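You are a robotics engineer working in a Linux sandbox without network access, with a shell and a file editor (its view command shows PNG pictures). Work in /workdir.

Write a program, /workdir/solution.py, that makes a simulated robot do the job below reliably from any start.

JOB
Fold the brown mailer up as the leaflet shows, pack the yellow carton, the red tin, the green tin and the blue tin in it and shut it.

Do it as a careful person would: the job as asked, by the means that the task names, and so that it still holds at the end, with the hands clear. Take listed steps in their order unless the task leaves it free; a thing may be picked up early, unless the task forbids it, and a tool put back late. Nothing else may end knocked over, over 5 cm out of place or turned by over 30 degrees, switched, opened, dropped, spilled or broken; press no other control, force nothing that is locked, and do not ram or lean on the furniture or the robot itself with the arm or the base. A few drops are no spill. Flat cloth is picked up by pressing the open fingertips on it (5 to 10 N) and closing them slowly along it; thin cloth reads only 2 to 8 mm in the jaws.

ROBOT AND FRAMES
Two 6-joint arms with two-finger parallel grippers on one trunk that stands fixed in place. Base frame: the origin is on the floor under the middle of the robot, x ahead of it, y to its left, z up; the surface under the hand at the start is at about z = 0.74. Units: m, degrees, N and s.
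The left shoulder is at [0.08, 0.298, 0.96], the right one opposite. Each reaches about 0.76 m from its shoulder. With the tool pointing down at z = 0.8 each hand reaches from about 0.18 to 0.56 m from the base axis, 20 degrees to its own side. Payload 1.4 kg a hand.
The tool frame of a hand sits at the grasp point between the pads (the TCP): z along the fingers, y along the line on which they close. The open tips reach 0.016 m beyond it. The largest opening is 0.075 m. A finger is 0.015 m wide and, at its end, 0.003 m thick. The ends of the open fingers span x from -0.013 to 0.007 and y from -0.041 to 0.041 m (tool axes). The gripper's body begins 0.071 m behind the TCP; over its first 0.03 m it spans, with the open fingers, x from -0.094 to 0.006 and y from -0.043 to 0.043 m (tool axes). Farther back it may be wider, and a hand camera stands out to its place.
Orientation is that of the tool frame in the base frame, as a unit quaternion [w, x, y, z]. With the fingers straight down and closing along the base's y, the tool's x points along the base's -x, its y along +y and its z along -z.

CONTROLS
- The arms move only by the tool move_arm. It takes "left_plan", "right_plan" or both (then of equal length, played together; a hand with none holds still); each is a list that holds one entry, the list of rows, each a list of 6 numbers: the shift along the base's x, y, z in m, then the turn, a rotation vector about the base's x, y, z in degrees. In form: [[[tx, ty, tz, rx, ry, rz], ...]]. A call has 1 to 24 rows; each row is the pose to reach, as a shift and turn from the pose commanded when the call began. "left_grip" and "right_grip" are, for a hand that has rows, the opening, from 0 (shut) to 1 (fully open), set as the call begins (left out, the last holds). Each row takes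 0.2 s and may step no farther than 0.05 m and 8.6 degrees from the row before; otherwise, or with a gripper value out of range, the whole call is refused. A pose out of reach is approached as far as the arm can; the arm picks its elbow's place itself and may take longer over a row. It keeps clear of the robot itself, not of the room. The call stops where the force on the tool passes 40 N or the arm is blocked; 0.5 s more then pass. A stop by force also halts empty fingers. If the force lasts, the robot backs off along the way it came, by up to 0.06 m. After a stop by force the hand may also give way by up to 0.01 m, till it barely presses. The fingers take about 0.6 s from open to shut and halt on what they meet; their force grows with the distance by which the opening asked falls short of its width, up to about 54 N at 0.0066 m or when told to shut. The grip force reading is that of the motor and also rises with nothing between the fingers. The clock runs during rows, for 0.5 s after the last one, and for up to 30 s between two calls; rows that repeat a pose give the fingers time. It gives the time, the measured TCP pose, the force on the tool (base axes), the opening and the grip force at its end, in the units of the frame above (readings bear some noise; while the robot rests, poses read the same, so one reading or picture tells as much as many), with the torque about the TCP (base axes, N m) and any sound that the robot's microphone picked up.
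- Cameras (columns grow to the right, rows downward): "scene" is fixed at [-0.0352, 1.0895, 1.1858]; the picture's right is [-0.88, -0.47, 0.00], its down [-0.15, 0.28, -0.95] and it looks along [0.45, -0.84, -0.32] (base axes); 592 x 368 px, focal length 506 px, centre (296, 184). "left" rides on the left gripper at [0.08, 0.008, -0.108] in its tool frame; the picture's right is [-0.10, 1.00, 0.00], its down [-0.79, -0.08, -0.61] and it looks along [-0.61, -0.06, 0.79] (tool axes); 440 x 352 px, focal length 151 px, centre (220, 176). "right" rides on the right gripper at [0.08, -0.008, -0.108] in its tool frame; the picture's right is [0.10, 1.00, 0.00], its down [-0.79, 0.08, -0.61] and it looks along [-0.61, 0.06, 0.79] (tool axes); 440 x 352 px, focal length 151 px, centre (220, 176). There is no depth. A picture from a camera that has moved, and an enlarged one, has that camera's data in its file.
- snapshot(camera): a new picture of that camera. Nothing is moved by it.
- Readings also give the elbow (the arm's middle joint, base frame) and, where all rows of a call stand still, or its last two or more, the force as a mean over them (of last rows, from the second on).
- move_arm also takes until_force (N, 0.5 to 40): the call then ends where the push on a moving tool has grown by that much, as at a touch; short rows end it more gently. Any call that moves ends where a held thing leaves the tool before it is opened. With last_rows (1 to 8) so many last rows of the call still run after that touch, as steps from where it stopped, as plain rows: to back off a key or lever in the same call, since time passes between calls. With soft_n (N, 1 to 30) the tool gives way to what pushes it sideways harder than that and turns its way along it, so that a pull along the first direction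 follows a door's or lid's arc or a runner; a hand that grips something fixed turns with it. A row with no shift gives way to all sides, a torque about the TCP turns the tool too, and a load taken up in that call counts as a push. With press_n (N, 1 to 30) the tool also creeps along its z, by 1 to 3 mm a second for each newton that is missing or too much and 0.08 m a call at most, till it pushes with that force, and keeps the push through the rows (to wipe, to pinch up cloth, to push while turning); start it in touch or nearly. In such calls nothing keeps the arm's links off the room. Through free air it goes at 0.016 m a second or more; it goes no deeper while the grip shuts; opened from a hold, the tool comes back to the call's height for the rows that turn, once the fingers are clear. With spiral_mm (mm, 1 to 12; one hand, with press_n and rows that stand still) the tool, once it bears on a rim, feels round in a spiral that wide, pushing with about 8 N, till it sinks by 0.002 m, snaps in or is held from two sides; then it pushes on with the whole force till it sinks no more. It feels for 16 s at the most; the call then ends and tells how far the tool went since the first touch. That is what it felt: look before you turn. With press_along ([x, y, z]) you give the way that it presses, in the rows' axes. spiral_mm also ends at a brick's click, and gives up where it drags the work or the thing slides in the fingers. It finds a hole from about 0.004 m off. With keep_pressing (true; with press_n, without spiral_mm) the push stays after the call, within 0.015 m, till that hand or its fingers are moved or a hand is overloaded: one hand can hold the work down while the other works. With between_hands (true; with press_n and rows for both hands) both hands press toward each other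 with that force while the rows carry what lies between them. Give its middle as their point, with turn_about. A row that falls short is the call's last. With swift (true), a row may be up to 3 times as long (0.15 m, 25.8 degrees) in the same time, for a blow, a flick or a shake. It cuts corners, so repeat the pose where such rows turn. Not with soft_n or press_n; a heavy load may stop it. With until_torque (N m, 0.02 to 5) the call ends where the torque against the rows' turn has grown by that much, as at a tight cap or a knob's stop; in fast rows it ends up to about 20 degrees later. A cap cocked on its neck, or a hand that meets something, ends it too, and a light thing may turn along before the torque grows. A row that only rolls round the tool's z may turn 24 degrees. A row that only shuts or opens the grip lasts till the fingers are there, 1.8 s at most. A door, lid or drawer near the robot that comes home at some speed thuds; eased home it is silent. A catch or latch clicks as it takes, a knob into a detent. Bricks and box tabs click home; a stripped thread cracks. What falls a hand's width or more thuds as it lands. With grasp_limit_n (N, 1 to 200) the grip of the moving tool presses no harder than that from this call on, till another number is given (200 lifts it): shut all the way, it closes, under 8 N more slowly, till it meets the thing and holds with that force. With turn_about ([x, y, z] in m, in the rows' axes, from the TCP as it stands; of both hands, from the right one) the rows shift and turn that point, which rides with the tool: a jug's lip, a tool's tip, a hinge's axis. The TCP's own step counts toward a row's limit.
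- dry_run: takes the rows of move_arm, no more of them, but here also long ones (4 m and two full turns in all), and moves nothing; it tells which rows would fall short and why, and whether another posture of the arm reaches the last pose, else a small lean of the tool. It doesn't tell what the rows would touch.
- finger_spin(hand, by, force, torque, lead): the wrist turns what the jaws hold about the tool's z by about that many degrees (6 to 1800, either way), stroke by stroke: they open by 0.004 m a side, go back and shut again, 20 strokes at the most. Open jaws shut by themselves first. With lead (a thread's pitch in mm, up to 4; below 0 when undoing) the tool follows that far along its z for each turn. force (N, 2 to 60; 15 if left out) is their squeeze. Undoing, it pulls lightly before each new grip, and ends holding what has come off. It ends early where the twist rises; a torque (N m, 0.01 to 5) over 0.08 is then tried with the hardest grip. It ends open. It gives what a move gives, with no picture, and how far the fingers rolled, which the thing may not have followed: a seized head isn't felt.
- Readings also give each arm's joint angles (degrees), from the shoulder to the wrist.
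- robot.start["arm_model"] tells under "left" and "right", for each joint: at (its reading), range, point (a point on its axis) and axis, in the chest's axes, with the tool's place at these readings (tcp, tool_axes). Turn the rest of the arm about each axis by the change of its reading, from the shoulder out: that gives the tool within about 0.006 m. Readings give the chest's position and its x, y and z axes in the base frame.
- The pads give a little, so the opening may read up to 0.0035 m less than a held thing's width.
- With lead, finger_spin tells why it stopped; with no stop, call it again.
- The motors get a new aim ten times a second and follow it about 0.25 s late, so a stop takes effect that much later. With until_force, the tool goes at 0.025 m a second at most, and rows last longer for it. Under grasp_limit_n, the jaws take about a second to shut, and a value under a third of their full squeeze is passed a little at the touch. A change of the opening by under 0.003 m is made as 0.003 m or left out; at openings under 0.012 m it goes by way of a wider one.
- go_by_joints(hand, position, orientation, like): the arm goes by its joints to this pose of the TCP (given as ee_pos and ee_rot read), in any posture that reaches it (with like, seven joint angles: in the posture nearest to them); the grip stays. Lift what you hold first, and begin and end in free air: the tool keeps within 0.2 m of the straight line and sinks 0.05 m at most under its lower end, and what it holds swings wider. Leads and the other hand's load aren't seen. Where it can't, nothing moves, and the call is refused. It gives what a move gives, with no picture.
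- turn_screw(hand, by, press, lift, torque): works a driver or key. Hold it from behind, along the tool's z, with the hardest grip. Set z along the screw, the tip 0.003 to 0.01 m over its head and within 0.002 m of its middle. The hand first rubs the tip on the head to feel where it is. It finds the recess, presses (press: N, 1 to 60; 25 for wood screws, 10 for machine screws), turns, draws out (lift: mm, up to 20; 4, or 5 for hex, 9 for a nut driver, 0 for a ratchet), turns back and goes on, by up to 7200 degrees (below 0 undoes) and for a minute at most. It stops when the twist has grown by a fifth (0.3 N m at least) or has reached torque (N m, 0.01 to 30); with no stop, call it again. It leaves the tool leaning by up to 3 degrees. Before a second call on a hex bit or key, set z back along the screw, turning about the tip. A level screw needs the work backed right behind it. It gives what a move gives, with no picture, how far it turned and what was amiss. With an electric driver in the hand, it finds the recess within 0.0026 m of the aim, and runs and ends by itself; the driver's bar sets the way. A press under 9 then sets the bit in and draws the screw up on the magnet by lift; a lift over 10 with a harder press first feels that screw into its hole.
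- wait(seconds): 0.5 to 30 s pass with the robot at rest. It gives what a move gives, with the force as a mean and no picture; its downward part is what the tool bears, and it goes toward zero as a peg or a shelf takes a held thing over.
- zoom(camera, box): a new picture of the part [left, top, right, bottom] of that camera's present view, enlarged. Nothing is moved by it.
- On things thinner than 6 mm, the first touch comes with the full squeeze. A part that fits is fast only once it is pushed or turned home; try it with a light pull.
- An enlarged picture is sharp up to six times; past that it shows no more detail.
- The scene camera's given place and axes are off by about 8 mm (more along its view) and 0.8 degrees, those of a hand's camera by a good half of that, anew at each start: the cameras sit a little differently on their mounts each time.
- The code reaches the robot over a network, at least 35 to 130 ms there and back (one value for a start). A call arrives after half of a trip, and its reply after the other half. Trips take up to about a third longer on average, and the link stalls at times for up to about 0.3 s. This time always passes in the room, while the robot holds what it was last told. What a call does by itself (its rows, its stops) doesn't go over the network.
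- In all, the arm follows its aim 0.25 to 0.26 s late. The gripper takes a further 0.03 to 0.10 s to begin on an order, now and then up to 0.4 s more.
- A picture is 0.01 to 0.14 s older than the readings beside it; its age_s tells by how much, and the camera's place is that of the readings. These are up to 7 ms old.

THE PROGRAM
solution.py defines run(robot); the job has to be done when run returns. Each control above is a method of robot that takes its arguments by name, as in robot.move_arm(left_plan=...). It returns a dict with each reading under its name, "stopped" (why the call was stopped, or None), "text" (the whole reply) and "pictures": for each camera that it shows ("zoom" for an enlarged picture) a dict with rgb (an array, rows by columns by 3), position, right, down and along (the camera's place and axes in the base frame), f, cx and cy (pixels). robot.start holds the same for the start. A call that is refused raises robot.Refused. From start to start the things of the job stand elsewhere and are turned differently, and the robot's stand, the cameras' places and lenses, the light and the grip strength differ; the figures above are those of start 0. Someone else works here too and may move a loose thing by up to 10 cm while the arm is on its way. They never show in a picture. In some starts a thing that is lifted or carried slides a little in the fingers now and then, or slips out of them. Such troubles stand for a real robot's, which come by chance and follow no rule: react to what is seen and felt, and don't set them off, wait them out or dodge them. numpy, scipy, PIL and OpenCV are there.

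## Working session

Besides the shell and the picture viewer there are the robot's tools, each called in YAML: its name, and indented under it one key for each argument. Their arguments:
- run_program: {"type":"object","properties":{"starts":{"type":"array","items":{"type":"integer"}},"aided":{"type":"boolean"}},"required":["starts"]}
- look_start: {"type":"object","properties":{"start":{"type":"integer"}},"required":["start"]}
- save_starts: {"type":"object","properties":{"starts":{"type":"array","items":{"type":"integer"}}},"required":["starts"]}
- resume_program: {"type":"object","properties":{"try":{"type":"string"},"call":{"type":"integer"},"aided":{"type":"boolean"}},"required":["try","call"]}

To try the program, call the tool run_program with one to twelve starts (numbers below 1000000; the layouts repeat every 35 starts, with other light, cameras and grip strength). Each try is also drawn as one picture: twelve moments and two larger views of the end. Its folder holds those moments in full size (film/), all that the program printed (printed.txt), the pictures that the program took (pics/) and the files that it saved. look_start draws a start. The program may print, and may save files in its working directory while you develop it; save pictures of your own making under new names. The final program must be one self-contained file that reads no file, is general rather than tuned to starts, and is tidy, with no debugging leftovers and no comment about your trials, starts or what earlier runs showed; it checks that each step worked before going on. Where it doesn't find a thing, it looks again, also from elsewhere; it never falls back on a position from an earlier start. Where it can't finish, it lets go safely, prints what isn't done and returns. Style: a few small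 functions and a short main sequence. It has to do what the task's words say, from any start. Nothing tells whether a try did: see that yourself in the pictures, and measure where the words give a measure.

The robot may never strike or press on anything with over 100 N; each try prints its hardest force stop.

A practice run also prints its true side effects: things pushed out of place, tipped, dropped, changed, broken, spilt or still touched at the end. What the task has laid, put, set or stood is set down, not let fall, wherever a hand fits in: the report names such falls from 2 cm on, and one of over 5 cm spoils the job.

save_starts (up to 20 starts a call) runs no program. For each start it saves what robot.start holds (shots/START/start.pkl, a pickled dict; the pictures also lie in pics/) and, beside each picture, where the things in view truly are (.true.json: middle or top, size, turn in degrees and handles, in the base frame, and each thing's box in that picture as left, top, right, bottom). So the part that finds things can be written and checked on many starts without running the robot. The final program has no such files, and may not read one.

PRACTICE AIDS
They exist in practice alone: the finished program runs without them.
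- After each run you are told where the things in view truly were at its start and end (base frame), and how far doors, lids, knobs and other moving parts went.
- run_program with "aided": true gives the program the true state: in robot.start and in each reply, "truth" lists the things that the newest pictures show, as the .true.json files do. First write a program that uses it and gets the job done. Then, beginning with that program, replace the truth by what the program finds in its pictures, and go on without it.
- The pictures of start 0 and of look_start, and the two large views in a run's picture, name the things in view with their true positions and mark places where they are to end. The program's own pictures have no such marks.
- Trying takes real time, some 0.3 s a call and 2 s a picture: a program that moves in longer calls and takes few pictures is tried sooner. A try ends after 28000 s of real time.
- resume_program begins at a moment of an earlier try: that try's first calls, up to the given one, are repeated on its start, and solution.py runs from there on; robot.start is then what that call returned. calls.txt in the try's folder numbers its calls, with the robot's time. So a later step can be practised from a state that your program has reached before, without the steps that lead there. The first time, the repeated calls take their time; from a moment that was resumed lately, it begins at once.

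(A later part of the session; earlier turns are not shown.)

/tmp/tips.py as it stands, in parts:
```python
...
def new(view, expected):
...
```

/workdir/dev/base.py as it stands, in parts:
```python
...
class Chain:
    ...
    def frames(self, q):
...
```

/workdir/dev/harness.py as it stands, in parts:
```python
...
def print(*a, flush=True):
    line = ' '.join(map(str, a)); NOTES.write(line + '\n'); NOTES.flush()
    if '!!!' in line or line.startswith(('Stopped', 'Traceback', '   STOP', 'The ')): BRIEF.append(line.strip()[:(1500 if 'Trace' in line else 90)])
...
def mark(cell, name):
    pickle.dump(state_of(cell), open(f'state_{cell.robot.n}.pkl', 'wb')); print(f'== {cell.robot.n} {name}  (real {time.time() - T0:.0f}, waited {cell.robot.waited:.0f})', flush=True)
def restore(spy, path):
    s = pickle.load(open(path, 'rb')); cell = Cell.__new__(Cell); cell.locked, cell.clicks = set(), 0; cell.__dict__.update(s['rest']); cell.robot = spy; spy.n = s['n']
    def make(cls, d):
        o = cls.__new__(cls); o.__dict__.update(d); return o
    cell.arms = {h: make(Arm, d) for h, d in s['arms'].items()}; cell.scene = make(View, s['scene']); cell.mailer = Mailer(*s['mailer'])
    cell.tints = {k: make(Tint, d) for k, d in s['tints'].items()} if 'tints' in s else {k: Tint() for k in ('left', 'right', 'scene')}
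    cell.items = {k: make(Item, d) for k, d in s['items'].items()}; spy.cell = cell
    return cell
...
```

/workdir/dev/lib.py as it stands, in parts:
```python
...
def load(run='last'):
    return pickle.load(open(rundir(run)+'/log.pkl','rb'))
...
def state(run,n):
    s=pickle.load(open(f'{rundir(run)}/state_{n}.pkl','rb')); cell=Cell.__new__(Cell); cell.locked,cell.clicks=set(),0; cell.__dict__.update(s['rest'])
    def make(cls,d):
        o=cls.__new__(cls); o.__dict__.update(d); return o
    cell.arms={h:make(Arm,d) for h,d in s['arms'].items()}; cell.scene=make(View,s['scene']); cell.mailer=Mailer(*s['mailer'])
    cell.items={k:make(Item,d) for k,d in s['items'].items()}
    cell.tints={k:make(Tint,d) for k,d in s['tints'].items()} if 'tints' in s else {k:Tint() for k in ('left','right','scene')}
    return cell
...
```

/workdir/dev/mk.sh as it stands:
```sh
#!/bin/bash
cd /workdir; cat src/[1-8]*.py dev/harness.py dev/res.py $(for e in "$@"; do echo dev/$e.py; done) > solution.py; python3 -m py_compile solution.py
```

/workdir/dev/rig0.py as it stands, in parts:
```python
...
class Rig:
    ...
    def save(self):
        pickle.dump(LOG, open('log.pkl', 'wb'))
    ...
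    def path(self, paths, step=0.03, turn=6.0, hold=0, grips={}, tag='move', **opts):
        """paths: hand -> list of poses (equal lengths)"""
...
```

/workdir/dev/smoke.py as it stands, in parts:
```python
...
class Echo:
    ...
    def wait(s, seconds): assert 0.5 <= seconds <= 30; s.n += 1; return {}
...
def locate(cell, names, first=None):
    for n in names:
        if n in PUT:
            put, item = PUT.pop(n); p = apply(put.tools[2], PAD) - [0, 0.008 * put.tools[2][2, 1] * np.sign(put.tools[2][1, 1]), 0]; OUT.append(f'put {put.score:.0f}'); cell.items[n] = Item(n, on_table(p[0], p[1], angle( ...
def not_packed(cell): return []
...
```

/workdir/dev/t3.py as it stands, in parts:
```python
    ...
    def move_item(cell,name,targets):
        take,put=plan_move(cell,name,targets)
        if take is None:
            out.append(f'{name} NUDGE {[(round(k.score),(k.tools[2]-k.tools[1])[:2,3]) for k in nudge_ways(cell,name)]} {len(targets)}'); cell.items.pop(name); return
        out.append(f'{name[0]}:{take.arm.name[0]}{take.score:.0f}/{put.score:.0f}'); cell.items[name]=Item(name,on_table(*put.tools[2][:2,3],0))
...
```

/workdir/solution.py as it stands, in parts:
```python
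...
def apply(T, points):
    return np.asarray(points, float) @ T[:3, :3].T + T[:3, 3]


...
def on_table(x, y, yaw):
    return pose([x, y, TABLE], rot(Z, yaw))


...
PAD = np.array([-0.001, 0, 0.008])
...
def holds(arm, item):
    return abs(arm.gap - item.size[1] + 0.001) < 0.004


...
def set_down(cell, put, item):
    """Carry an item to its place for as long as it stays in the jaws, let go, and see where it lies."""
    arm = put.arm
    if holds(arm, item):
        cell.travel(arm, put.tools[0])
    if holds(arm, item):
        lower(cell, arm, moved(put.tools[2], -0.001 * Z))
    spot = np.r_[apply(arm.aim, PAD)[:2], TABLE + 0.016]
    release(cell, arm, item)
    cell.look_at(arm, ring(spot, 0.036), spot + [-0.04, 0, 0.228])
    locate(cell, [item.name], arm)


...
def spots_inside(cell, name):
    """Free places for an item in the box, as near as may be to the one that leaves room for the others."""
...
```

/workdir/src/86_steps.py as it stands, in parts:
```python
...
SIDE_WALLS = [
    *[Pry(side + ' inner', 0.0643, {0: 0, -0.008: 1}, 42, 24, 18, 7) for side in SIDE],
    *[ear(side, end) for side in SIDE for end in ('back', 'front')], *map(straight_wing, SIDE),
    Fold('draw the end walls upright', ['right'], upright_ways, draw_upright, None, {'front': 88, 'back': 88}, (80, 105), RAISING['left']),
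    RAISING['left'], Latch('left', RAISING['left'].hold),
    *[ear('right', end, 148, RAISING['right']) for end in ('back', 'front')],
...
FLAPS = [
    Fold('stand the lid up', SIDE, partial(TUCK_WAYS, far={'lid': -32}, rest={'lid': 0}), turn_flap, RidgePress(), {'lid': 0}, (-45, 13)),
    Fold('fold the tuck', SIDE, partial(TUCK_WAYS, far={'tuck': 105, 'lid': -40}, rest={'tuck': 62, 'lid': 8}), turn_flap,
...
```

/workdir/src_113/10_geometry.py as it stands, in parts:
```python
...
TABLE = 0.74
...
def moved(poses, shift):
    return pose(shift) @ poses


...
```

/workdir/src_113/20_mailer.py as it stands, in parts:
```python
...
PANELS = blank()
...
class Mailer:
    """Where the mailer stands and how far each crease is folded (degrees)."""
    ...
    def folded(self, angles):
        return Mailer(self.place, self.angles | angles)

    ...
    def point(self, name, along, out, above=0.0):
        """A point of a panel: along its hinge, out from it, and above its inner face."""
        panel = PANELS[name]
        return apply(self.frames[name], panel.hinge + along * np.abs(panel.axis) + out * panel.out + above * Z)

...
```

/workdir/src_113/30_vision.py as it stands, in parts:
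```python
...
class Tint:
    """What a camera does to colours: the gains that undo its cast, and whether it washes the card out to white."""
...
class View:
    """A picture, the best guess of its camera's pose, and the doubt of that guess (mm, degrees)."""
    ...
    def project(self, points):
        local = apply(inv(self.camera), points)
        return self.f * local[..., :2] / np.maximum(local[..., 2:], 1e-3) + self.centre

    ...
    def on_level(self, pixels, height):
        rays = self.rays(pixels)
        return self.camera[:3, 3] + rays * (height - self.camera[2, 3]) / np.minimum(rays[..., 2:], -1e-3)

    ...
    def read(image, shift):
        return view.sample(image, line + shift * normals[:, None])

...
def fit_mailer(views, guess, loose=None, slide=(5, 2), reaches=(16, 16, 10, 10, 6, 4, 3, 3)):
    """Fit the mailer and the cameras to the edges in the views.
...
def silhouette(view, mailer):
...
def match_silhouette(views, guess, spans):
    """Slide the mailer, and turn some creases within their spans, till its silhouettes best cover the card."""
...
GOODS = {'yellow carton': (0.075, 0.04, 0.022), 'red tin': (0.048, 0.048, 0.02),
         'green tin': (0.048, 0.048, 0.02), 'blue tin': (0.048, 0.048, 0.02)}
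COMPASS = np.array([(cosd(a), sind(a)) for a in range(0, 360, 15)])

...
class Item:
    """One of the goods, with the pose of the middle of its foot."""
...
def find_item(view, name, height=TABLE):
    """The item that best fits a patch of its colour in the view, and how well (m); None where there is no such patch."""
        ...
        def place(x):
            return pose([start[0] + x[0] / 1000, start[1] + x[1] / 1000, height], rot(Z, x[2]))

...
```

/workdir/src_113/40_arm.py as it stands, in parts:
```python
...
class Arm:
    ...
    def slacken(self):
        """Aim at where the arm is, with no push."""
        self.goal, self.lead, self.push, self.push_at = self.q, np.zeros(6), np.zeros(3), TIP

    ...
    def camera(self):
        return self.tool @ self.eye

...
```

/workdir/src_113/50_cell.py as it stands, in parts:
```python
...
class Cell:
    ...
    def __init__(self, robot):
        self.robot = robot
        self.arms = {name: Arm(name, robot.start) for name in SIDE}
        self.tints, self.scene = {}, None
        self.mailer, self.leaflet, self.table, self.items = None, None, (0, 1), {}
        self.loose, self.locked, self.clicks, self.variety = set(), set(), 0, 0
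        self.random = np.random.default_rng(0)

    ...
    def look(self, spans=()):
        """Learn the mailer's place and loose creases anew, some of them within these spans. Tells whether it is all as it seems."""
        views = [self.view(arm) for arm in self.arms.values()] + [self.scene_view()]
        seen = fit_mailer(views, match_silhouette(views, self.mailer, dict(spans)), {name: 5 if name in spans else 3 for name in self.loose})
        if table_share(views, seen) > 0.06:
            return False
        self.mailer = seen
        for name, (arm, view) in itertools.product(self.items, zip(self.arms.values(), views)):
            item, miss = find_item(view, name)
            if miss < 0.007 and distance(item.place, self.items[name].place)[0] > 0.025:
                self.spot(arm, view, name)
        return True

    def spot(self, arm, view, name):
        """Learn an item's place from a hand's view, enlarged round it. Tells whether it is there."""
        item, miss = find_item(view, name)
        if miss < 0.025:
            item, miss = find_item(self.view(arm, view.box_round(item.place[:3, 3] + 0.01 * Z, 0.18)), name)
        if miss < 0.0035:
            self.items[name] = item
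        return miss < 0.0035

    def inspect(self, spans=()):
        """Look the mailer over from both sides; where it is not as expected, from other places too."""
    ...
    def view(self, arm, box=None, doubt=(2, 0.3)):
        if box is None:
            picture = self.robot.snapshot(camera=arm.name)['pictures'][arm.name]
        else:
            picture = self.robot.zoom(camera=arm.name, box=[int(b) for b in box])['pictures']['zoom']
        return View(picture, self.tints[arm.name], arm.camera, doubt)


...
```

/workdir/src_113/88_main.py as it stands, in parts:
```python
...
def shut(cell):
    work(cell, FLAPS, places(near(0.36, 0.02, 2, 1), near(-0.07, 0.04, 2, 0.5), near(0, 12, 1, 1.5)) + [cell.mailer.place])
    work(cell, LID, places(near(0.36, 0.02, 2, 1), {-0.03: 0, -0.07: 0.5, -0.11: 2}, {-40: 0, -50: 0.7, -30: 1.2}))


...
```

```bash
cd /workdir; cat > /tmp/t5.py <<'E'
exec(open('/workdir/dev/lib.py').read())
import time
def find_upturned(view, name):
    fits = [(np.inf, None)]
    for light in (70, 110, 160, 210):
        _, labels, stats, _ = cv2.connectedComponentsWithStats(np.uint8((np.abs(view.warmth) < 0.11) & (view.rgb.min(2) > light)))
        for label in 1 + np.flatnonzero((stats[1:, cv2.CC_STAT_AREA] > 200) & (stats[1:, cv2.CC_STAT_AREA] < 40000)):
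            points = view.on_level(np.argwhere(labels == label)[:, ::-1], TABLE + 0.02)[:, :2]
            extent = (points @ COMPASS.T).max(0)
            middle = 2 * extent @ COMPASS / len(COMPASS)
            r=extent - COMPASS @ middle
            fits.append((np.abs(r - 0.023).max(), middle, r.mean(), light, len(points)))
    return min(fits, key=lambda fit: fit[0])
def pic(p):
    d=json.load(open(p[:-4]+'.json')); d['rgb']=np.array(Image.open(p).convert('RGB')); return d
cell=state('114_start33',68)
for p in sorted(glob.glob('runs/113_start33/pics/1[01]??_*.png')):
    n=int(os.path.basename(p).split('_')[0])
    if n<1050: continue
    d=pic(p); v=View(d,cell.tints['right' if 'right' in p else 'left']); t=time.time()
    f=find_upturned(v,'green tin'); print(os.path.basename(p),'%.1f'%(f[0]*1000),f[1],*[round(float(x),4) for x in f[2:]],'%.2f'%(time.time()-t))
N=0
for r in sorted(glob.glob('runs/113_start2*'))[:6]:
    ps=sorted(glob.glob(r+'/pics/*_left.png')+glob.glob(r+'/pics/*_right.png'),key=lambda p:int(os.path.basename(p).split('_')[0]))[-90:]
    for p in ps:
        v=View(pic(p),Tint()); f=find_upturned(v,''); N+=1
        if f[0]<0.005: print('FP',p,'%.1f'%(f[0]*1000),f[1],*[round(float(x),4) for x in f[2:]])
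print(N)
E
python3 /tmp/t5.py
```

```text
1052_left.png 7.0 [ 0.38 -0.23] 0.0253 160.0 966.0 0.04
1053_zoom.png 7.6 [ 0.41 -0.15] 0.0157 70.0 4415.0 0.03
1056_left.png 8.8 [0.24 0.32] 0.0152 70.0 436.0 0.04
1057_zoom.png 7.9 [0.24 0.32] 0.0156 70.0 3309.0 0.03
1073_left.png 7.3 [ 0.38 -0.23] 0.0255 160.0 1855.0 0.04
1074_right.png 16.5 [-0.1  -0.33] 0.0297 210.0 536.0 0.05
1077_left.png 1.9 [0.35 0.3 ] 0.0221 110.0 699.0 0.03
1080_right.png 11.8 [ 0.35 -0.21] 0.0204 110.0 301.0 0.04
1083_left.png 2.7 [0.34 0.31] 0.0225 110.0 373.0 0.03
1084_zoom.png 0.8 [0.34 0.31] 0.0231 70.0 10772.0 0.03
1086_left.png 1.7 [0.33 0.29] 0.0217 160.0 1442.0 0.04
1087_zoom.png 1.8 [0.33 0.29] 0.0216 110.0 10616.0 0.03
1090_right.png 15.9 [ 0.47 -0.84] 0.0248 110.0 450.0 0.04
1093_left.png 16.5 [0.48 0.43] 0.0243 210.0 233.0 0.03
1096_right.png 11.3 [ 0.36 -0.22] 0.0231 70.0 231.0 0.05
1099_left.png 1.7 [0.32 0.25] 0.0225 110.0 593.0 0.04
1100_zoom.png 2.9 [0.32 0.25] 0.0224 70.0 13674.0 0.03
1102_left.png 1.5 [0.33 0.28] 0.0218 160.0 1900.0 0.04
1105_right.png 3.8 [0.3  0.23] 0.0238 70.0 243.0 0.04
1106_left.png 1.9 [0.34 0.29] 0.0229 110.0 344.0 0.05
1107_right.png 4.3 [0.3  0.23] 0.024 70.0 248.0 0.05
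1110_left.png 2.2 [0.35 0.3 ] 0.0218 110.0 726.0 0.04
1113_right.png 11.8 [ 0.35 -0.22] 0.0212 70.0 211.0 0.04
1116_left.png 2.2 [0.33 0.33] 0.0234 70.0 1111.0 0.03
1117_zoom.png 1.4 [0.33 0.33] 0.0226 70.0 15956.0 0.03
1120_left.png 1.9 [0.33 0.29] 0.0215 160.0 1332.0 0.04
1123_right.png 9.5 [ 0.32 -0.62] 0.0139 70.0 371.0 0.05
1126_left.png 11.8 [ 0.43 -0.14] 0.0125 70.0 203.0 0.03
1129_right.png 8.4 [ 0.12 -0.5 ] 0.0253 210.0 480.0 0.04
1132_left.png 78.9 [-0.69 -0.18] 0.0734 160.0 423.0 0.04
1135_right.png 3.7 [0.29 0.26] 0.0208 110.0 210.0 0.04
1136_zoom.png 1.2 [0.29 0.26] 0.0225 70.0 9362.0 0.02
1139_left.png 1.8 [0.33 0.28] 0.0218 160.0 1609.0 0.04
1140_zoom.png 1.6 [0.33 0.28] 0.0217 110.0 12695.0 0.03
FP runs/113_start223/pics/1099_right.png 3.7 [ 0.39 -0.58] 0.023 70.0 843.0
FP runs/113_start223/pics/1288_right.png 4.8 [ 0.3  -0.19] 0.0242 110.0 2015.0
FP runs/113_start223/pics/1451_right.png 3.2 [ 0.39 -0.59] 0.0226 70.0 861.0
FP runs/113_start223/pics/1464_right.png 3.1 [ 0.39 -0.59] 0.0229 70.0 849.0
540
```

```bash
cd /workdir; python3 - <<'E'
import re
p='src/30_vision.py'; s=open(p).read()
s=s.rstrip('\n')+'''


def find_upturned(view, name):
    """A tin that lies bottom up, told by a disc of bare metal of its size, and how well that fits (m); None where there is none."""
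    fits = [(None, np.inf)]
    for light in (70, 110, 160, 210):
        _, labels, stats, _ = cv2.connectedComponentsWithStats(np.uint8((np.abs(view.warmth) < 0.11) & (view.rgb.min(2) > light)))
        for label in 1 + np.flatnonzero(stats[1:, cv2.CC_STAT_AREA] > 200):
            extent = (view.on_level(np.argwhere(labels == label)[:, ::-1], TABLE + GOODS[name][2])[:, :2] @ COMPASS.T).max(0)
            middle = 2 * extent @ COMPASS / len(COMPASS)
            miss = np.abs(extent - COMPASS @ middle - TIN_BOTTOM / 2).max()
            if miss < 0.003:
                fits.append((Item(name, on_table(*middle, 0)), miss))
    return min(fits, key=lambda fit: fit[1])
'''
s=s.replace("COMPASS = np.array([(cosd","TIN_BOTTOM = 0.045\nCOMPASS = np.array([(cosd")
open(p,'w').write(s)
p='src/50_cell.py'; s=open(p).read()
s=s.replace("self.loose, self.locked, self.clicks, self.variety = set(), set(), 0, 0","self.loose, self.locked, self.fallen, self.clicks, self.variety = set(), set(), set(), 0, 0")
s=s.replace('''    def spot(self, arm, view, name):''','''    def find(self, view, name):
        """An item as this view shows it, and how well that fits (m). A tin that has fallen may lie bottom up."""
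        finders = [find_item, find_upturned] if name in self.fallen and 'tin' in name else [find_item]
        return min((finder(view, name) for finder in finders), key=lambda fit: fit[1])

    def spot(self, arm, view, name):''')
s=s.replace("item, miss = find_item(view, name)","item, miss = self.find(view, name)").replace("item, miss = find_item(self.view(","item, miss = self.find(self.view(")
open(p,'w').write(s)
p='src/75_goods.py'; s=open(p).read()
s=s.replace("find_item(view, name)","cell.find(view, name)")
s=s.replace('''    spot = np.r_[apply(arm.aim, PAD)[:2], TABLE + 0.016]
''','''    if not holds(arm, item):
        cell.fallen.add(item.name)
    spot = np.r_[apply(arm.aim, PAD)[:2], TABLE + 0.016]
''')
open(p,'w').write(s)
for p in ('dev/harness.py','dev/lib.py'):
    s=open(p).read()
    s=s.replace("cell.locked, cell.clicks = set(), 0;","cell.locked, cell.fallen, cell.clicks = set(), set(), 0;").replace("cell.locked,cell.clicks=set(),0;","cell.locked,cell.fallen,cell.clicks=set(),set(),0;")
    open(p,'w').write(s)
E
grep -n "find_item\|\.find(" src/*.py; grep -n "def on_table" -A3 src/*.py; cat runs/114_start33/notes.txt | head -30 | cut -c1-200; grep -n "def experiment" -B22 -A14 runs/114_start33/solution.py | tail -50; sed -n 985,1016p runs/113_start33/calls.txt; cat runs/113_start33/pics/1077_left.json
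```

```text
src/30_vision.py:279:def find_item(view, name, height=TABLE):
src/50_cell.py:170:            item, miss = self.find(view, name)
src/50_cell.py:177:        finders = [find_item, find_upturned] if name in self.fallen and 'tin' in name else [find_item]
src/50_cell.py:182:        item, miss = self.find(view, name)
src/50_cell.py:184:            item, miss = self.find(self.view(arm, view.box_round(item.place[:3, 3] + 0.01 * Z, 0.18)), name)
src/75_goods.py:32:    item, miss = cell.find(view, name)
src/75_goods.py:244:            found = {name: cell.find(view, name) for name in missing}
src/10_geometry.py:119:def on_table(x, y, yaw):
src/10_geometry.py-120-    return pose([x, y, TABLE], rot(Z, yaw))
src/10_geometry.py-121-
src/10_geometry.py-122-
   eye left 25 [ 2.1 -2.2 -2.1]
   eye left 28 [ 2.1 -2.2 -2.1]
   eye right 51 [ 3.5 -1.  -5.3]
   eye right 54 [ 3.4 -1.  -5.4]
   learnt 18 56 [381.6  82.8   5. ] 
     [-1.6 -0.2  0.2  3.1 -1.5 -0.8  4.5  1.9 -3.6  1.1 -0.1  0.4  2.7 -1.8 -2.1 -0.3 -0.1  0. ] [ 2.1 -2.2 -2.1] 
     [ 1.4  0.   0.3 -3.2  0.5  3.  -4.5 -1.9  2.2 -0.5 -0.5  0.3  4.  -0.8 -4.   0.  -0.4  0.1] [ 3.5 -1.  -5.4]
== 57 calibrated leaflet [427.2 288.7   6. ] table [120. 770.]  (real 56, waited 39)
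   [63] located yellow carton [ 331.  -254.6   61.8] err [5.  3.4] z 0.751 tilt 0 red tin [296.6 438.6   0.1] err [-11.4   9.6] z 0.750 tilt 0 green tin [232.4 325.2  -0.5] err [-8.6  7.2] z 0.750 til
   [68] inspect<find_things [382.5  82.7   4.7] err [-1.5  9.7  1.7] n776 s0.001 
== 68 found  (real 62, waited 44)
== end 68 real 62 waited 44 cpu 18
2499-    try:
2500-        experiment(spy)
2501-    except Exception:
2502-        print(traceback.format_exc(limit=-6))
2503-    finally:
2504-        print(f'== end {spy.n} real {time.time() - T0:.0f} waited {spy.waited:.0f} cpu {time.process_time():.0f}')
2505-        say(*BRIEF[-8:], f'end {spy.n} real {time.time() - T0:.0f} cpu {time.process_time():.0f}', sep='\n')
2506-        pickle.dump(LOG, open('log.pkl', 'wb'))
2507-def resume(spy):
2508-    import glob
2509-    for p in sorted(glob.glob('/workdir/dev/points/*.pkl')):
2510-        key, path = pickle.load(open(p, 'rb')); pic = list(spy.start['pictures'].values())[0]
2511-        if np.allclose(key, [*pic['position'], pic['f'], pic['cx'], pic['cy']], atol=1e-4):
2512-            cell = restore(spy, path); print('== resumed', path); return cell
2513-    raise Exception('no point')
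2514-def tail(n=3):
2515-    NOTES.flush(); BRIEF.clear()
2516-def step(what): return [f for f in END_WALLS + SIDE_WALLS + FLAPS + LID if f.what == what][0]
2517-def once(cell, fold):
2518-    plan = fold.plan(cell)
2519-    if plan is None: print('   !!! no plan', fold.what); return False
2520-    return fold.do(cell, *plan[1:])
2521:def experiment(spy):
2522-    cell = Cell(spy)
2523-    find_things(cell); mark(cell, 'found')
985 1808.8 s move_arm
986 1810.9 s move_arm
987 1814.9 s move_arm
988 1815.0 s snapshot
989 1815.2 s zoom
990 1820.1 s move_arm
991 1821.6 s move_arm
992 1821.7 s snapshot
993 1821.9 s zoom
994 1822.8 s move_arm
995 1824.0 s move_arm
996 1825.1 s move_arm
997 1826.2 s move_arm
998 1827.2 s move_arm
999 1828.9 s move_arm
1000 1830.2 s move_arm
1001 1833.6 s move_arm
1002 1835.5 s move_arm
1003 1836.6 s move_arm
1004 1842.3 s move_arm
1005 1844.2 s move_arm
1006 1846.2 s move_arm
1007 1850.5 s move_arm
1008 1850.7 s snapshot
1009 1850.8 s snapshot
1010 1856.6 s move_arm
1011 1857.7 s move_arm
1012 1857.8 s snapshot
1013 1860.7 s move_arm
1014 1864.2 s move_arm
1015 1864.3 s snapshot
1016 1867.6 s move_arm
{"position": [0.2666, 0.3142, 1.0934], "right": [0.2287, 0.9469, 0.2263], "down": [0.527, -0.3159, 0.789], "along": [0.8185, -0.0612, -0.5713], "f": 151.2, "cx": 220.0, "cy": 176.0, "age_s": 0.035}
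```

View /workdir/runs/113_start223/pics/1099_right.png

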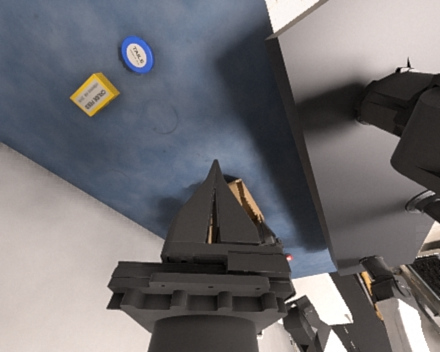

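```bash
cd /workdir; sed -n 1,70p src/85_closing.py; cat > dev/e8.py <<'E'
def experiment(spy):
    cell = restore(spy, '/workdir/runs/114_start33/state_68.pkl'); blue = cell.items['blue tin']
    r = spy.wait(seconds=0.5)
    for a in cell.arms.values():
        a.read(r); a.slacken()
        x, y, z, w = Rotation.from_matrix(a.reading[:3, :3]).as_quat(); goal = moved(a.reading, 0.01 * Z)
        a.read(cell.robot.go_by_joints(hand=a.name, position=goal[:3, 3].tolist(), orientation=[w, x, y, z])); a.command = goal; a.slacken()
    done = {k: 90 for f in SIDE_WALLS if isinstance(f, Latch) for k in f.leaves}
    angles = {'lid': 0, 'tuck': 0, 'left wing': 0, 'right wing': 0}
    cell.locked = set(done); cell.mailer = Mailer(on_table(0.379, -0.155, -4), done | angles)
    cell.loose = set(angles); cell.items = {'blue tin': Item('blue tin', on_table(0.322, -0.644, 0)), 'green tin': cell.items['green tin']}
    cell.inspect({k: (v - 20, v + 20) for k, v in angles.items()})
    locate(cell, ['yellow carton', 'red tin'])
    cell.fallen = {'green tin'}
    locate(cell, ['green tin'])
    for name in ('green tin', 'blue tin'):
        move_item(cell, name, spots_inside(cell, name), partial(inside, cell.mailer))
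    not_packed(cell)
    cell.items = {}; cell.inspect(); mark(cell, 'packed')
    shut(cell)
E
sed -i "s/turn_flap, RidgePress(), {'lid': 0}, (-45, 13))/turn_flap, RidgePress(), {'lid': 0}, (-45, 16))/" src/86_steps.py; bash dev/mk.sh e8
```

```text
# ---------------------------------------------------------------- shutting

def astride(R, point, toward, gap):
    """The pose with the tip of one pad at a point, and the other pad a gap away on this side of it."""
    return pose(point - R @ (TIP - np.sign(R[:, 1] @ toward) * gap / 2 * Y), R)


def wing_ways(cell, arm, bend=154, radius=0.037):
    """Ways to push a wing round with one finger, and to squeeze it toward the lid, which the other finger backs.

    At first the lid gives way under the push, and the finger has to go that much farther.
    """
    mailer, name = cell.mailer, arm.name + ' wing'
    rest, back = mailer.angles[name], -mailer.way('lid', Z)
    bends = np.r_[rest - 14, np.linspace(rest, 90, 4), 110, 128, 144, bend]
    shapes = [mailer.folded({name: max(a, rest)}) for a in bends]
    gives = np.interp(bends, [rest, rest + 30, 60, 100], [0, 0.01, 0.012, 0])
    points = [mailer.folded({name: a}).point(name, -0.02, radius, -CARD / 2 - 0.003 * (a < 70)) - give * back for a, give in zip(bends, gives)]
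    gaps = [0.05 if a <= 90 else (mailer.point('lid', 0, 0, -CARD / 2) - point) @ back + max(130 - a, 0) / 4000 for a, point in zip(bends, points)]
    ways = []
    for lean, toward, spin, cost in choices(near(65, 10, 2, 0.7), {90: 0, 82: 1.5, 98: 1.5, 74: 5}, {90: 0, -90: 0}):
        R = mailer.place[:3, :3] @ leaning(lean, arm.side * toward, spin)
        ways.append((cost, [astride(R, point, back, gap) for point, gap in zip(points, gaps)]))
    return rank(cell, arm, ways, shapes, gaps, [name, 'lid'], count=3, depth=0.075)


def squeeze_flap(cell, stroke, back):
    """Play a stroke that ends in a squeeze, stay there while the crease sets, and go some poses back."""
    approach(cell, stroke)
    arm, steps = stroke.arm, list(zip(stroke.tools, stroke.gaps))
    for tool, gap in steps[1:] + steps[-1:]:
        cell.shove(arm, [tool], 0.6, grip=gap, pace=0.005, rest=1)
    cell.robot.wait(seconds=8)
    for tool, gap in steps[::-1][1:back + 1]:
        cell.follow(arm, [tool], grip=gap)
    let_go(cell, arm, -0.04 * arm.tool[:3, 2])


def wedge(mailer, steps, radius):
    """The shapes with lid and tuck as they are and then at these angles, the front fingertip's places, and the ways to the rear one."""
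    lid, tuck = mailer.angles['lid'], mailer.angles['tuck']
    steps = [(lid, tuck), (lid, tuck), (max(lid, steps[0][0] - 2), tuck + 8)] + [(max(a, lid), b) for a, b in steps]
    shapes = [mailer.folded({'lid': a, 'tuck': b}) for a, b in steps]
    on_tuck, on_lid = (np.array([shape.point(name, 0, out, -CARD / 2) for shape in shapes]) for name, out in (('tuck', radius), ('lid', 0.085)))
    chords = on_lid - on_tuck
    chords[:2] = chords[2] + 0.004 * unit(chords[2])
    return shapes, on_tuck, chords


def rank_wedge(cell, arm, shapes, on_tuck, chords, alongs, leans, depth):
    crease, gaps, ways = cell.mailer.way('lid', Y), np.linalg.norm(chords, axis=1), []
    for along, lean, spin, cost in choices(alongs, leans, {1: 0, -1: 0}):
        path = []
        for point, across, gap in zip(on_tuck, unit(chords), gaps):
            z = rot(across, -arm.side * lean) @ np.cross(crease, across)
            path.append(astride(axes(z, np.cross(spin * across, z)), point + arm.side * along * crease, across, gap))
        ways.append((cost, [moved(path[0], 0.02 * unit(np.cross(chords[0], crease)))] + path[1:]))
    return rank(cell, arm, ways, shapes, gaps, ['lid', 'tuck', 'front', arm.name + ' wing'], count=3, depth=depth)


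def crimp_ways(cell, arm):
    """Ways to take lid and tuck between the jaws and to squeeze them together, so that the tuck stays square by itself."""
    steps = [(13, 88), (13, 105), (12, 122), (11, 141)]
    return rank_wedge(cell, arm, *wedge(cell.mailer, steps, 0.045), near(0.05, 0.012, 1, 1), near(60, 6, 4, 0.5), 0.075)


def shut_ways(cell, arm):
    """Ways to take lid and tuck between the jaws, to squeeze the tuck in, and to bring the lid down with the rear finger."""
```

resume_program:
  try: "113_start33"
  call: 1009
  aided: true

```text
start 33: the program ran to its end; ended at 2550 s after 396 calls; force stops 1, the hardest at 40 N; side effects: none; picture: runs/119_start33/film.png
truly, at the start (base frame, m): brown mailer middle [0.384, 0.073, 0.741], turned -87.0 degrees; yellow carton middle [0.326, -0.258, 0.751], turned -120.0 degrees; brown mailer inside top [0.388, 0.074, 0.743], turned -87.0 degrees; red tin middle [0.308, 0.429, 0.75], turned 118.0 degrees; green tin middle [0.241, 0.318, 0.75], turned -169.0 degrees; blue tin middle [0.328, -0.376, 0.75], turned 123.0 degrees; brown mailer left front ear middle [0.281, 0.196, 0.741], turned to -0.0 degrees (shut 90.0, open 0.0); brown mailer left wall top middle [0.374, 0.245, 0.741], turned to 0.0 degrees (shut 90.0, open 0.0); brown mailer left outer wall middle [0.376, 0.209, 0.741], turned to 0.0 degrees (shut 90.0, open 0.0); brown mailer left inner wall middle [0.372, 0.28, 0.741], turned to 0.0 degrees (shut 90.0, open 0.0); brown mailer right front ear middle [0.296, -0.061, 0.741], turned to 0.0 degrees (shut 90.0, open 0.0); brown mailer left back ear middle [0.471, 0.207, 0.741], turned to 0.0 degrees (shut 90.0, open 0.0); brown mailer right outer wall middle [0.392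, -0.062, 0.742], turned to 0.0 degrees (shut 90.0, open 0.0); brown mailer front wall middle [0.288, 0.068, 0.741], turned to 0.0 degrees (shut 90.0, open 0.0); brown mailer right wall top middle [0.394, -0.098, 0.742], turned to 0.0 degrees (shut 90.0, open 0.0); brown mailer right inner wall middle [0.396, -0.133, 0.742], turned to 0.0 degrees (shut 90.0, open 0.0)
truly, at the end (base frame, m): brown mailer middle [0.339, -0.03, 0.741], turned -131.0 degrees; brown mailer right wall top middle [0.273, -0.105, 0.807], turned to 87.0 degrees (shut 90.0, open 0.0); brown mailer left wall top middle [0.405, 0.045, 0.806], turned to 91.2 degrees (shut 90.0, open 0.0); brown mailer left front ear middle [0.378, 0.069, 0.773], turned to 89.6 degrees (shut 90.0, open 0.0); brown mailer right lid wing middle [0.279, -0.098, 0.78], turned to 92.3 degrees (shut 90.0, open 0.0); brown mailer right outer wall middle [0.271, -0.108, 0.774], turned to 89.6 degrees (shut 90.0, open 0.0); brown mailer right inner wall middle [0.275, -0.102, 0.775], turned to 92.3 degrees (shut 90.0, open 0.0); brown mailer left lid wing middle [0.399, 0.038, 0.78], turned to 92.7 degrees (shut 90.0, open 0.0); brown mailer lid middle [0.339, -0.03, 0.804], turned to 90.9 degrees (shut 90.0, open 0.0); brown mailer front wall middle [0.291, 0.013, 0.774], turned to 89.2 degrees (shut 90.0, open 0.0); brown mailer left inner wall middle [0.403, 0.043, 0.774], turned to 88.1 degrees (shut 90.0, open 0.0); brown mailer left outer wall middle [0.407, 0.048, 0.774], turned to 89.6 degrees (shut 90.0, open 0.0); brown mailer tuck flap middle [0.293, 0.011, 0.773], turned to 88.7 degrees (shut 90.0, open 0.0); brown mailer back wall middle [0.387, -0.072, 0.774], turned to 91.2 degrees (shut 90.0, open 0.0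)
truly, parts that move: brown mailer left front ear turns from 90 (shut) to 0 (open) degrees: -0 at the start, -44.3 to 149.1 on the way, 89.6 at the end; brown mailer left wall top turns from 90 (shut) to 0 (open) degrees: 0 at the start, -0.4 to 94.7 on the way, 91.2 at the end; brown mailer left outer wall turns from 90 (shut) to 0 (open) degrees: 0 at the start, -0.2 to 90.9 on the way, 89.6 at the end; brown mailer left inner wall turns from 90 (shut) to 0 (open) degrees: 0 at the start, 0 to 108 on the way, 88.1 at the end; brown mailer right front ear turns from 90 (shut) to 0 (open) degrees: 0 at the start, -23.4 to 152.9 on the way, 89.6 at the end; brown mailer left back ear turns from 90 (shut) to 0 (open) degrees: 0 at the start, -36.6 to 152.9 on the way, 89.6 at the end; brown mailer right outer wall turns from 90 (shut) to 0 (open) degrees: 0 at the start, -0.6 to 90.4 on the way, 89.6 at the end; brown mailer front wall turns from 90 (shut) to 0 (open) degrees: 0 at the start, 0 to 150.9 on the way, 89.2 at the end
STOP 280 stopped in row 2 (right hand): the force on the tool passed its limit at 40 N (th
!!! back_off 280 Failed('a hand bumped into something')
!!! withdraw left Failed('a hand bumped into something')
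!!! withdraw right Failed('a hand bumped into something')
!!! NOT DONE fold the left wing 337
end 464 real 1707 cpu 38
```

```bash
cd /workdir; cut -c1-210 runs/119_start33/notes.txt
```

```text
   [76] inspect<experiment [ 385.8 -145.    -2.5] err [ 6.8 10.   1.5] n655 s0.003 lid=-3(-1) tuck=1(-1) LW=-0(0) LI=90(86) RW=-5(-2)
   [87] located yellow carton [ 375.3 -199.1   -4.7] err [9.3 8.9] z 0.754 tilt 0 red tin [ 406.6 -123.7    3.9] err [5.6 7.3] z 0.753 tilt 0
   [89] located green tin [319.9 302.9   0. ] err [-9.1  9.9] z 0.750 tilt 180
== 89 move green tin [319.9 302.9   0. ] -> [361.2 -88.9  -2.5]  (real 1249, waited 17)
   plan left 12 3 [ 0.3  0.3 -0.9] [ 0.4  0.1 -0.9]
   [94] located green tin [318.8 302.4   0. ] err [-10.2   9.4] z 0.750 tilt 180
   [115] located green tin [361.1 -87.7   0. ] err [1.1 8.3] z 0.753 tilt 180
== 115 move blue tin [ 322. -644.    0.] -> [ 358.6 -147.8   -2.5]  (real 1281, waited 46)
   plan right 12 2 [ 0.2  0.  -1. ] [ 0.2  0.1 -1. ]
   [121] located blue tin [ 343.9 -639.2   -1.1] err [21.9  4.8] z 0.750 tilt 0
   plan right 12 2 [ 0.2 -0.  -1. ] [ 0.2  0.1 -1. ]
   [125] located blue tin [ 343.4 -639.7    6.9] err [21.4  4.3] z 0.750 tilt 0
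   [144] located blue tin [ 357.7 -150.1   -4. ] err [6.7 7.9] z 0.753 tilt 0
   all packed []
   [154] inspect<experiment [ 385.8 -144.7   -3.7] err [ 4.8 10.3  1.3] n658 s0.003 
== 154 packed  (real 1333, waited 92)
== 154 bring [360. -70.   0.]  (real 1335, waited 92)
   [159] approach<take [ 385.  -144.    -3.6] err [ 4.  11.   1.4] n433 s0.003 LI=90(86)
   [168] take<pull [ 385.3 -144.7   -3.7] err [ 5.3 10.3  1.3] n372 s0.004 LI=90(86)
   [176] inspect<bring [365.8 -76.5  -1.8] err [6.8 8.5 1.2] n649 s0.004 LI=90(86)
== 176 fold the tuck right 11/3  (real 1365, waited 118)
   [181] approach<take [364.5 -76.   -2.7] err [5.5 9.  0.3] n359 s0.003 LI=90(86)
   [192] take<do [368.4 -76.7  -1.6] err [6.4 9.3 2.4] n355 s0.003 LI=90(86)
   [217] inspect<do [367.7 -77.3  -2.9] err [4.7 7.7 1.1] n701 s0.005 lid=-2(-4) tuck=62(60) LW=-1(0) RW=-3(-2)
== 217 crimp the tuck left 9  (real 1436, waited 186)
   [222] approach<squeeze_flap [370.2 -76.9  -2. ] err [7.2 8.1 2. ] n302 s0.012 LI=90(86)
   [244] inspect<do [351.4 -69.7  -3.3] err [7.4 7.3 1.7] n762 s0.005 lid=-3(-1) tuck=90(88) LW=-1(0) RW=-4(-2)
== 244 fold the left wing left 7/4  (real 1462, waited 209)
   [249] approach<take [350.8 -69.   -3.5] err [6.8 8.  1.5] n379 s0.002 
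   [260] take<do [354.9 -70.4  -3.8] err [6.9 7.6 1.2] n319 s0.005 
   STOP 280 stopped in row 2 (right hand): the force on the tool passed its limit at 40 N (the readings are from after the stop); the commande let_go<leave<do
   !!! back_off 280 Failed('a hand bumped into something')
   !!! withdraw left Failed('a hand bumped into something')
   !!! withdraw right Failed('a hand bumped into something')
   poor fit 0.069 [354.7 -69.4  -3.6] front=90 back=90 lid=-3 tuck=87 LFE=90 LBE=90 LW=-2 LO=90 LT=90 LI=90 RFE=90 RBE=90 RW=-4 RO=90 RT=90 RI=90
   [289] inspect<attempt [354.9 -70.4  -3.8] err [6.9 7.6 1.2] n319 s0.069 lid=2(-2) LW=-3(95)
   [294] inspect<attempt [352.9 -69.9  -3.7] err [4.9 8.1 1.3] n873 s0.005 lid=-3(-2) tuck=88(87) LW=83(95) RW=-4(-2)
== 294 fold the left wing left 6/3  (real 1512, waited 255)
   [299] approach<take [355.3 -71.2  -3. ] err [7.3 6.8 2. ] n435 s0.005 
   [309] take<do [358.7 -71.1  -3.9] err [5.7 6.9 0.1] n365 s0.006 
   [337] inspect<do [358.6 -70.   -2.6] err [5.6 8.  1.4] n931 s0.004 LW=78(97) RW=-3(-2)
   !!! NOT DONE fold the left wing 337
== 337 fold the left wing left 6/3  (real 1561, waited 301)
   [342] approach<take [359.5 -70.8  -2.2] err [6.5 7.2 1.8] n364 s0.004 
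   [350] take<do [361.7 -70.8  -2.8] err [5.7 6.2 0.2] n310 s0.006 RW=-7(-2)
   [375] inspect<do [360.8 -69.   -2.4] err [3.8 8.  1.6] n836 s0.004 LW=90(97) RW=-4(-2)
== 375 fold the right wing right 12/5  (real 1606, waited 344)
   [380] approach<take [360.7 -69.1  -2.4] err [3.7 7.9 1.6] n472 s0.002 LW=90(97)
   [390] take<do [361.3 -69.9  -2.6] err [5.3 8.1 1.4] n319 s0.003 LW=90(97)
   [418] inspect<do [360.7 -68.4  -3. ] err [3.7 7.6 1. ] n737 s0.006 LW=76(97) RW=101(92)
== 418 bring [360. -30. -40.]  (real 1654, waited 389)
   [423] approach<take [360.2 -67.9  -3.4] err [3.2 8.1 0.6] n438 s0.003 LW=76(97) RW=101(92)
   [431] take<pull [362.  -67.2  -2.4] err [4.  9.8 1.6] n301 s0.007 LW=76(97)
   [439] inspect<bring [352.2 -30.1 -40.5] err [3.2 8.9 1.5] n858 s0.004 LW=76(97)
== 439 shut the lid right 9  (real 1673, waited 405)
   [444] approach<shut_lid [351.1 -28.6 -40.4] err [ 2.1 10.4  1.6] n520 s0.003 LW=76(97)
   [464] inspect<do [341.2 -22.2 -40. ] err [2.2 7.8 1. ] n840 s0.004 lid=93(91) tuck=90 LW=75(93) RW=90(92)
== end 464 real 1707 waited 438 cpu 38
```

View /workdir/runs/119_start33/film.png

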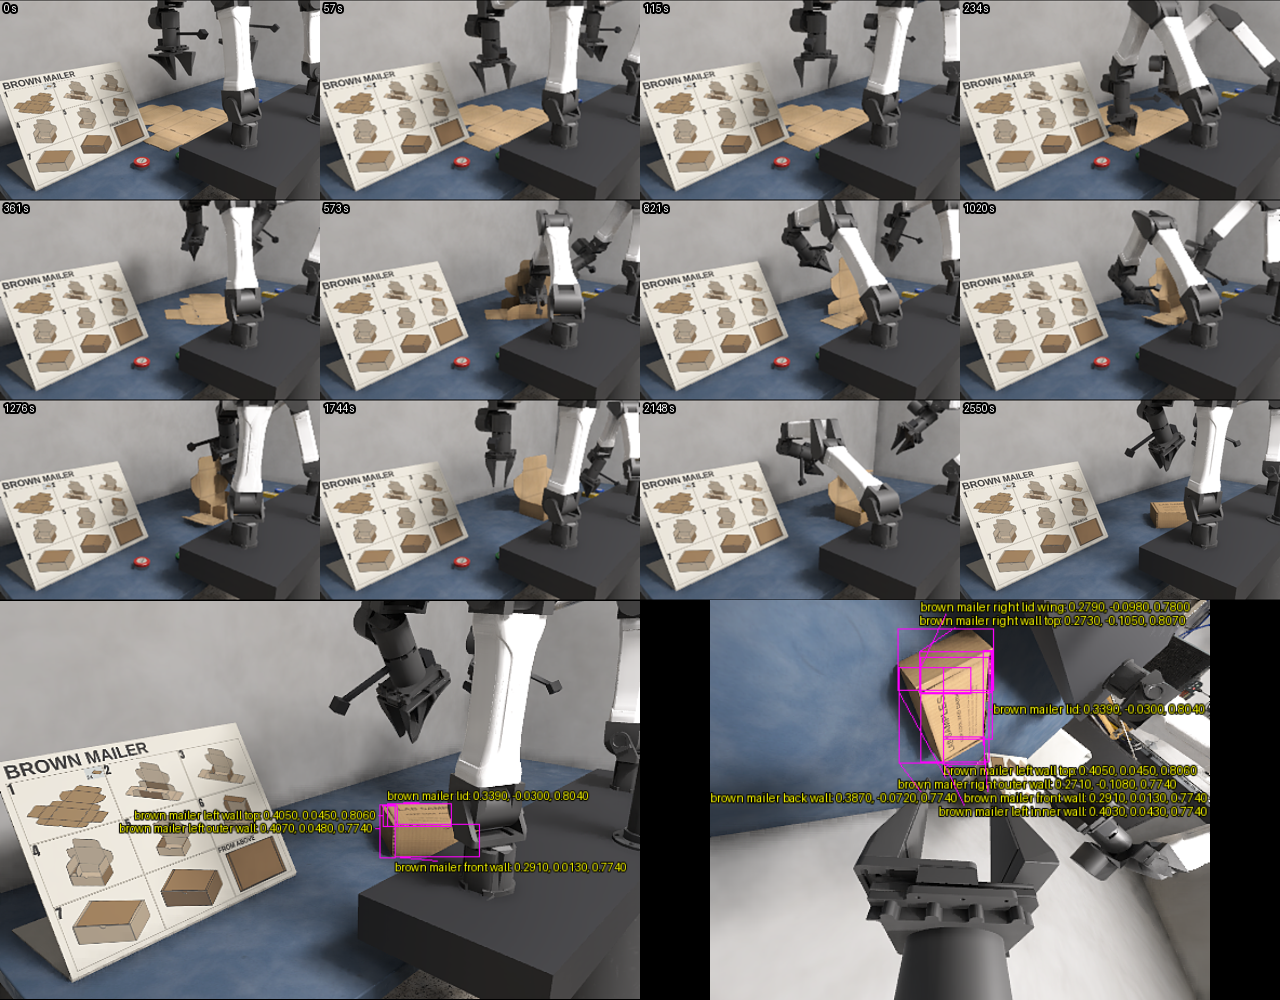

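```bash
cd /workdir; cat > /tmp/t6.py <<'E'
exec(open('/workdir/dev/lib.py').read())
L=load('119_start33'); cell=state('119_start33',294)
ps=sorted(glob.glob('runs/119_start33/pics/*.png'),key=lambda p:int(os.path.basename(p).split('_')[0]))
pics=[e for e in L if 'pic' in e]
files={}
for p in ps:
    d=json.load(open(p[:-4]+'.json')); files[(round(d['position'][0],4),round(d['position'][1],4),round(d['f'],1),round(d['cx'],1),round(d['age_s'],3))]=p
def view(e):
    d=dict(e['pic']); p=files[(round(d['position'][0],4),round(d['position'][1],4),round(d['f'],1),round(d['cx'],1),round(d['age_s'],3))]
    d['rgb']=np.array(Image.open(p).convert('RGB')); c=e['kw']['camera']
    return View(d,cell.tints[c],e['cams'][c],(0.3,0.03) if c=='scene' else (2,0.3)),d['rgb']
W=Image.new('RGB',(3*600,3*480),'white')
for row,n in enumerate((294,337,418)):
    es=[e for e in pics if n-3<e['n']<=n]; vs,rgbs=zip(*[view(e) for e in es]); M=Mailer(*es[-1]['mailer'])
    m=match_silhouette(vs,M,{'left wing':(70,125)}); f=fit_mailer(vs,m,{k:5 for k in cell.loose})
    areas=[(1000*np.linalg.norm(v.camera[:3,3]-M.place[:3,3])/v.f)**2 for v in vs]
    print(n,'guess',M.angles['left wing'],'sil',m.angles['left wing'],'fit',f.angles['left wing'])
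    for a in range(70,115,4):
        s=f.folded({'left wing':a}); print('   ',a,np.array([ar*(v.card*silhouette(v,s)).sum()-ar*(v.card*silhouette(v,f)).sum() for v,ar in zip(vs,areas)]).round())
    for i,(v,rgb) in enumerate(zip(vs,rgbs)):
        c=v.project(M.point('lid',0,0.04)); h=60 if i<2 else 130; k=480/(2*h)
        im=cv2.warpAffine(rgb,np.array([[k,0,300-k*c[0]],[0,k,240-k*c[1]]]),(600,480),flags=cv2.INTER_CUBIC)
        for s,col in ((f,(255,0,0)),(f.folded({'left wing':97}),(0,255,0))):
            q=v.project(apply(s.frames['left wing'],PANELS['left wing'].outline)); cv2.polylines(im,[np.int32((q-c)*k+[300,240])],True,col,1)
        W.paste(Image.fromarray(im),(i*600,row*480))
W.save('/tmp/a.png')
E
python3 /tmp/t6.py; grep -h "inspect<do.*LW=[6-9]\|inspect<do.*LW=1[01][0-9]" runs/1[01]*/notes.txt | grep -o "LW=[0-9]*([0-9]*)" | tr '\n' ' '; grep -n "^27[5-9]\|^28[0-3]" runs/119_start33/trace.txt | cut -c1-200
```

```text
294 guess -2.6492132028812403 sil 90 fit 90.83841919770637
    70 [ 0. 48.  0.]
    74 [ 0. 38.  0.]
    78 [ 0. 38.  0.]
    82 [ 0. 38.  0.]
    86 [ 0. 38.  0.]
    90 [ 0. 10.  0.]
    94 [  0. -10.   0.]
    98 [  0. -29.   0.]
    102 [   0. -114.    0.]
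    106 [   0. -200.    0.]
    110 [   0. -333.    0.]
    114 [   0. -505.    0.]
337 guess 93 sil 78 fit 76.84493539855508
    70 [ 0. 24.  0.]
    74 [ 0. 73.  0.]
    78 [0. 0. 0.]
    82 [  0. -32.   0.]
    86 [ 0. 16.  0.]
    90 [  0. -81.   0.]
    94 [   0. -162.    0.]
    98 [   0. -194.    0.]
    102 [   0. -250.    0.]
    106 [   0. -331.    0.]
    110 [   0. -388.    0.]
    114 [   0. -477.    0.]
418 guess 89.67614828890937 sil 78 fit 75.94096418312733
    70 [  0. -38.   0.]
    74 [ 0. -8.  0.]
    78 [ 0. -8.  0.]
    82 [  0. -45.   0.]
    86 [   0. -143.    0.]
    90 [   0. -226.    0.]
    94 [   0. -331.    0.]
    98 [   0. -451.    0.]
    102 [   0. -602.    0.]
    106 [   0. -842.    0.]
    110 [    0. -1286.     0.]
    114 [    0. -1835.     0.]
LW=90(90) LW=90(90) LW=90(90) LW=89(93) LW=92(93) LW=92(93) LW=92(94) LW=93(94) LW=93(94) LW=89(93) LW=91(93) LW=91(93) LW=89(91) LW=90(91) LW=90(91) LW=93(95) LW=96(95) LW=96(95) LW=95(94) LW=91(94) LW=91(94) LW=91(94) LW=88(94) LW=88(94) LW=89(94) LW=92(94) LW=92(94) LW=93(93) LW=92(93) LW=92(93) LW=91(94) LW=91(94) LW=91(93) LW=85(93) LW=94(93) LW=97(93) LW=93(93) LW=93(93) LW=97(92) LW=95(92) LW=6(5) LW=91(93) LW=92(93) LW=92(93) LW=97(93) LW=94(93) LW=94(93) LW=93(95) LW=93(95) LW=93(95) LW=102(95) LW=94(95) LW=94(95) LW=92(92) LW=92(92) LW=92(91) LW=90(93) LW=95(93) LW=95(93) LW=94(94) LW=96(93) LW=96(93) LW=91(94) LW=89(94) LW=90(94) LW=90(94) LW=97(93) LW=95(93) LW=95(93) LW=87(94) LW=82(94) LW=90(94) LW=90(94) LW=92(96) LW=92(96) LW=92(95) LW=83(92) LW=89(94) LW=96(94) LW=93(94) LW=93(94) LW=93(94) LW=78(97) LW=90(97) LW=76(97) LW=75(93) 140:275 l n1 tip[ 57.   59.6 107. ] miss[ 1.6 -1.3 -1.2] F[ 2.5 -0.6 -0.2] gap 24.1 lead[-0.1  0.3 -0.6  0.3  0.5 -0.3] squeeze_flap<do<attempt
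141:276 l n1 tip[ 52.7  66.9 106.3] miss[ 0.7 -0.9 -2.2] F[ 4.4 -0.9 -2.3] gap 32.3 lead[-0.1  0.3 -0.6  0.3  0.5 -0.3] squeeze_flap<do<attempt
142:277 l n2 tip[ 53.3  76.3 106.3] miss[ 1.5 -1.2 -2.5] F[ 4.9 -1.7 -2.2] gap 41.5 lead[-0.1  0.3 -0.6  0.3  0.5 -0.3] squeeze_flap<do<attempt
143:278 l n2 tip[ 52.7  89.7 106.1] miss[ 1.6 -0.  -2.9] F[-0.6 -0.3 -4.4] gap 50.3 lead[-0.1  0.3 -0.6  0.3  0.5 -0.3] squeeze_flap<do<attempt
144:279 l n4 tip[ 55.5 121.6 126.2] miss[-1.7 -0.2 -3.2] F[-0.1 -1.1 -2.3] gap 50.3 lead[0. 0. 0. 0. 0. 0.] let_go<squeeze_flap<do
145:280 r n4 tip[-69.4 -18.8  34.5] miss[0. 0. 0.] F[ 0.1 -0.8  0.1] gap 21.8 lead[0. 0. 0. 0. 0. 0.] let_go<leave<do
146:281 l n4 tip[ 55.5 121.4 125.6] miss[ 0.  -0.2 -0.1] F[-0.5  0.5  0.2] gap 70.4 lead[0. 0. 0. 0. 0. 0.] let_go<withdraw<back_off
147:282 l n5 tip[ 60.4 161.5 153.5] miss[-0.6 -0.2 -1.5] F[ 2.9  0.9 -2.7] gap 70.4 lead[0. 0. 0. 0. 0. 0.] let_go<withdraw<back_off
148:283 r n4 tip[-69.5 -18.9  34.4] miss[ 0.  0. -0.] F[ 0.7  1.4 -0.1] gap 28.2 lead[0. 0. 0. 0. 0. 0.] let_go<withdraw<back_off
```

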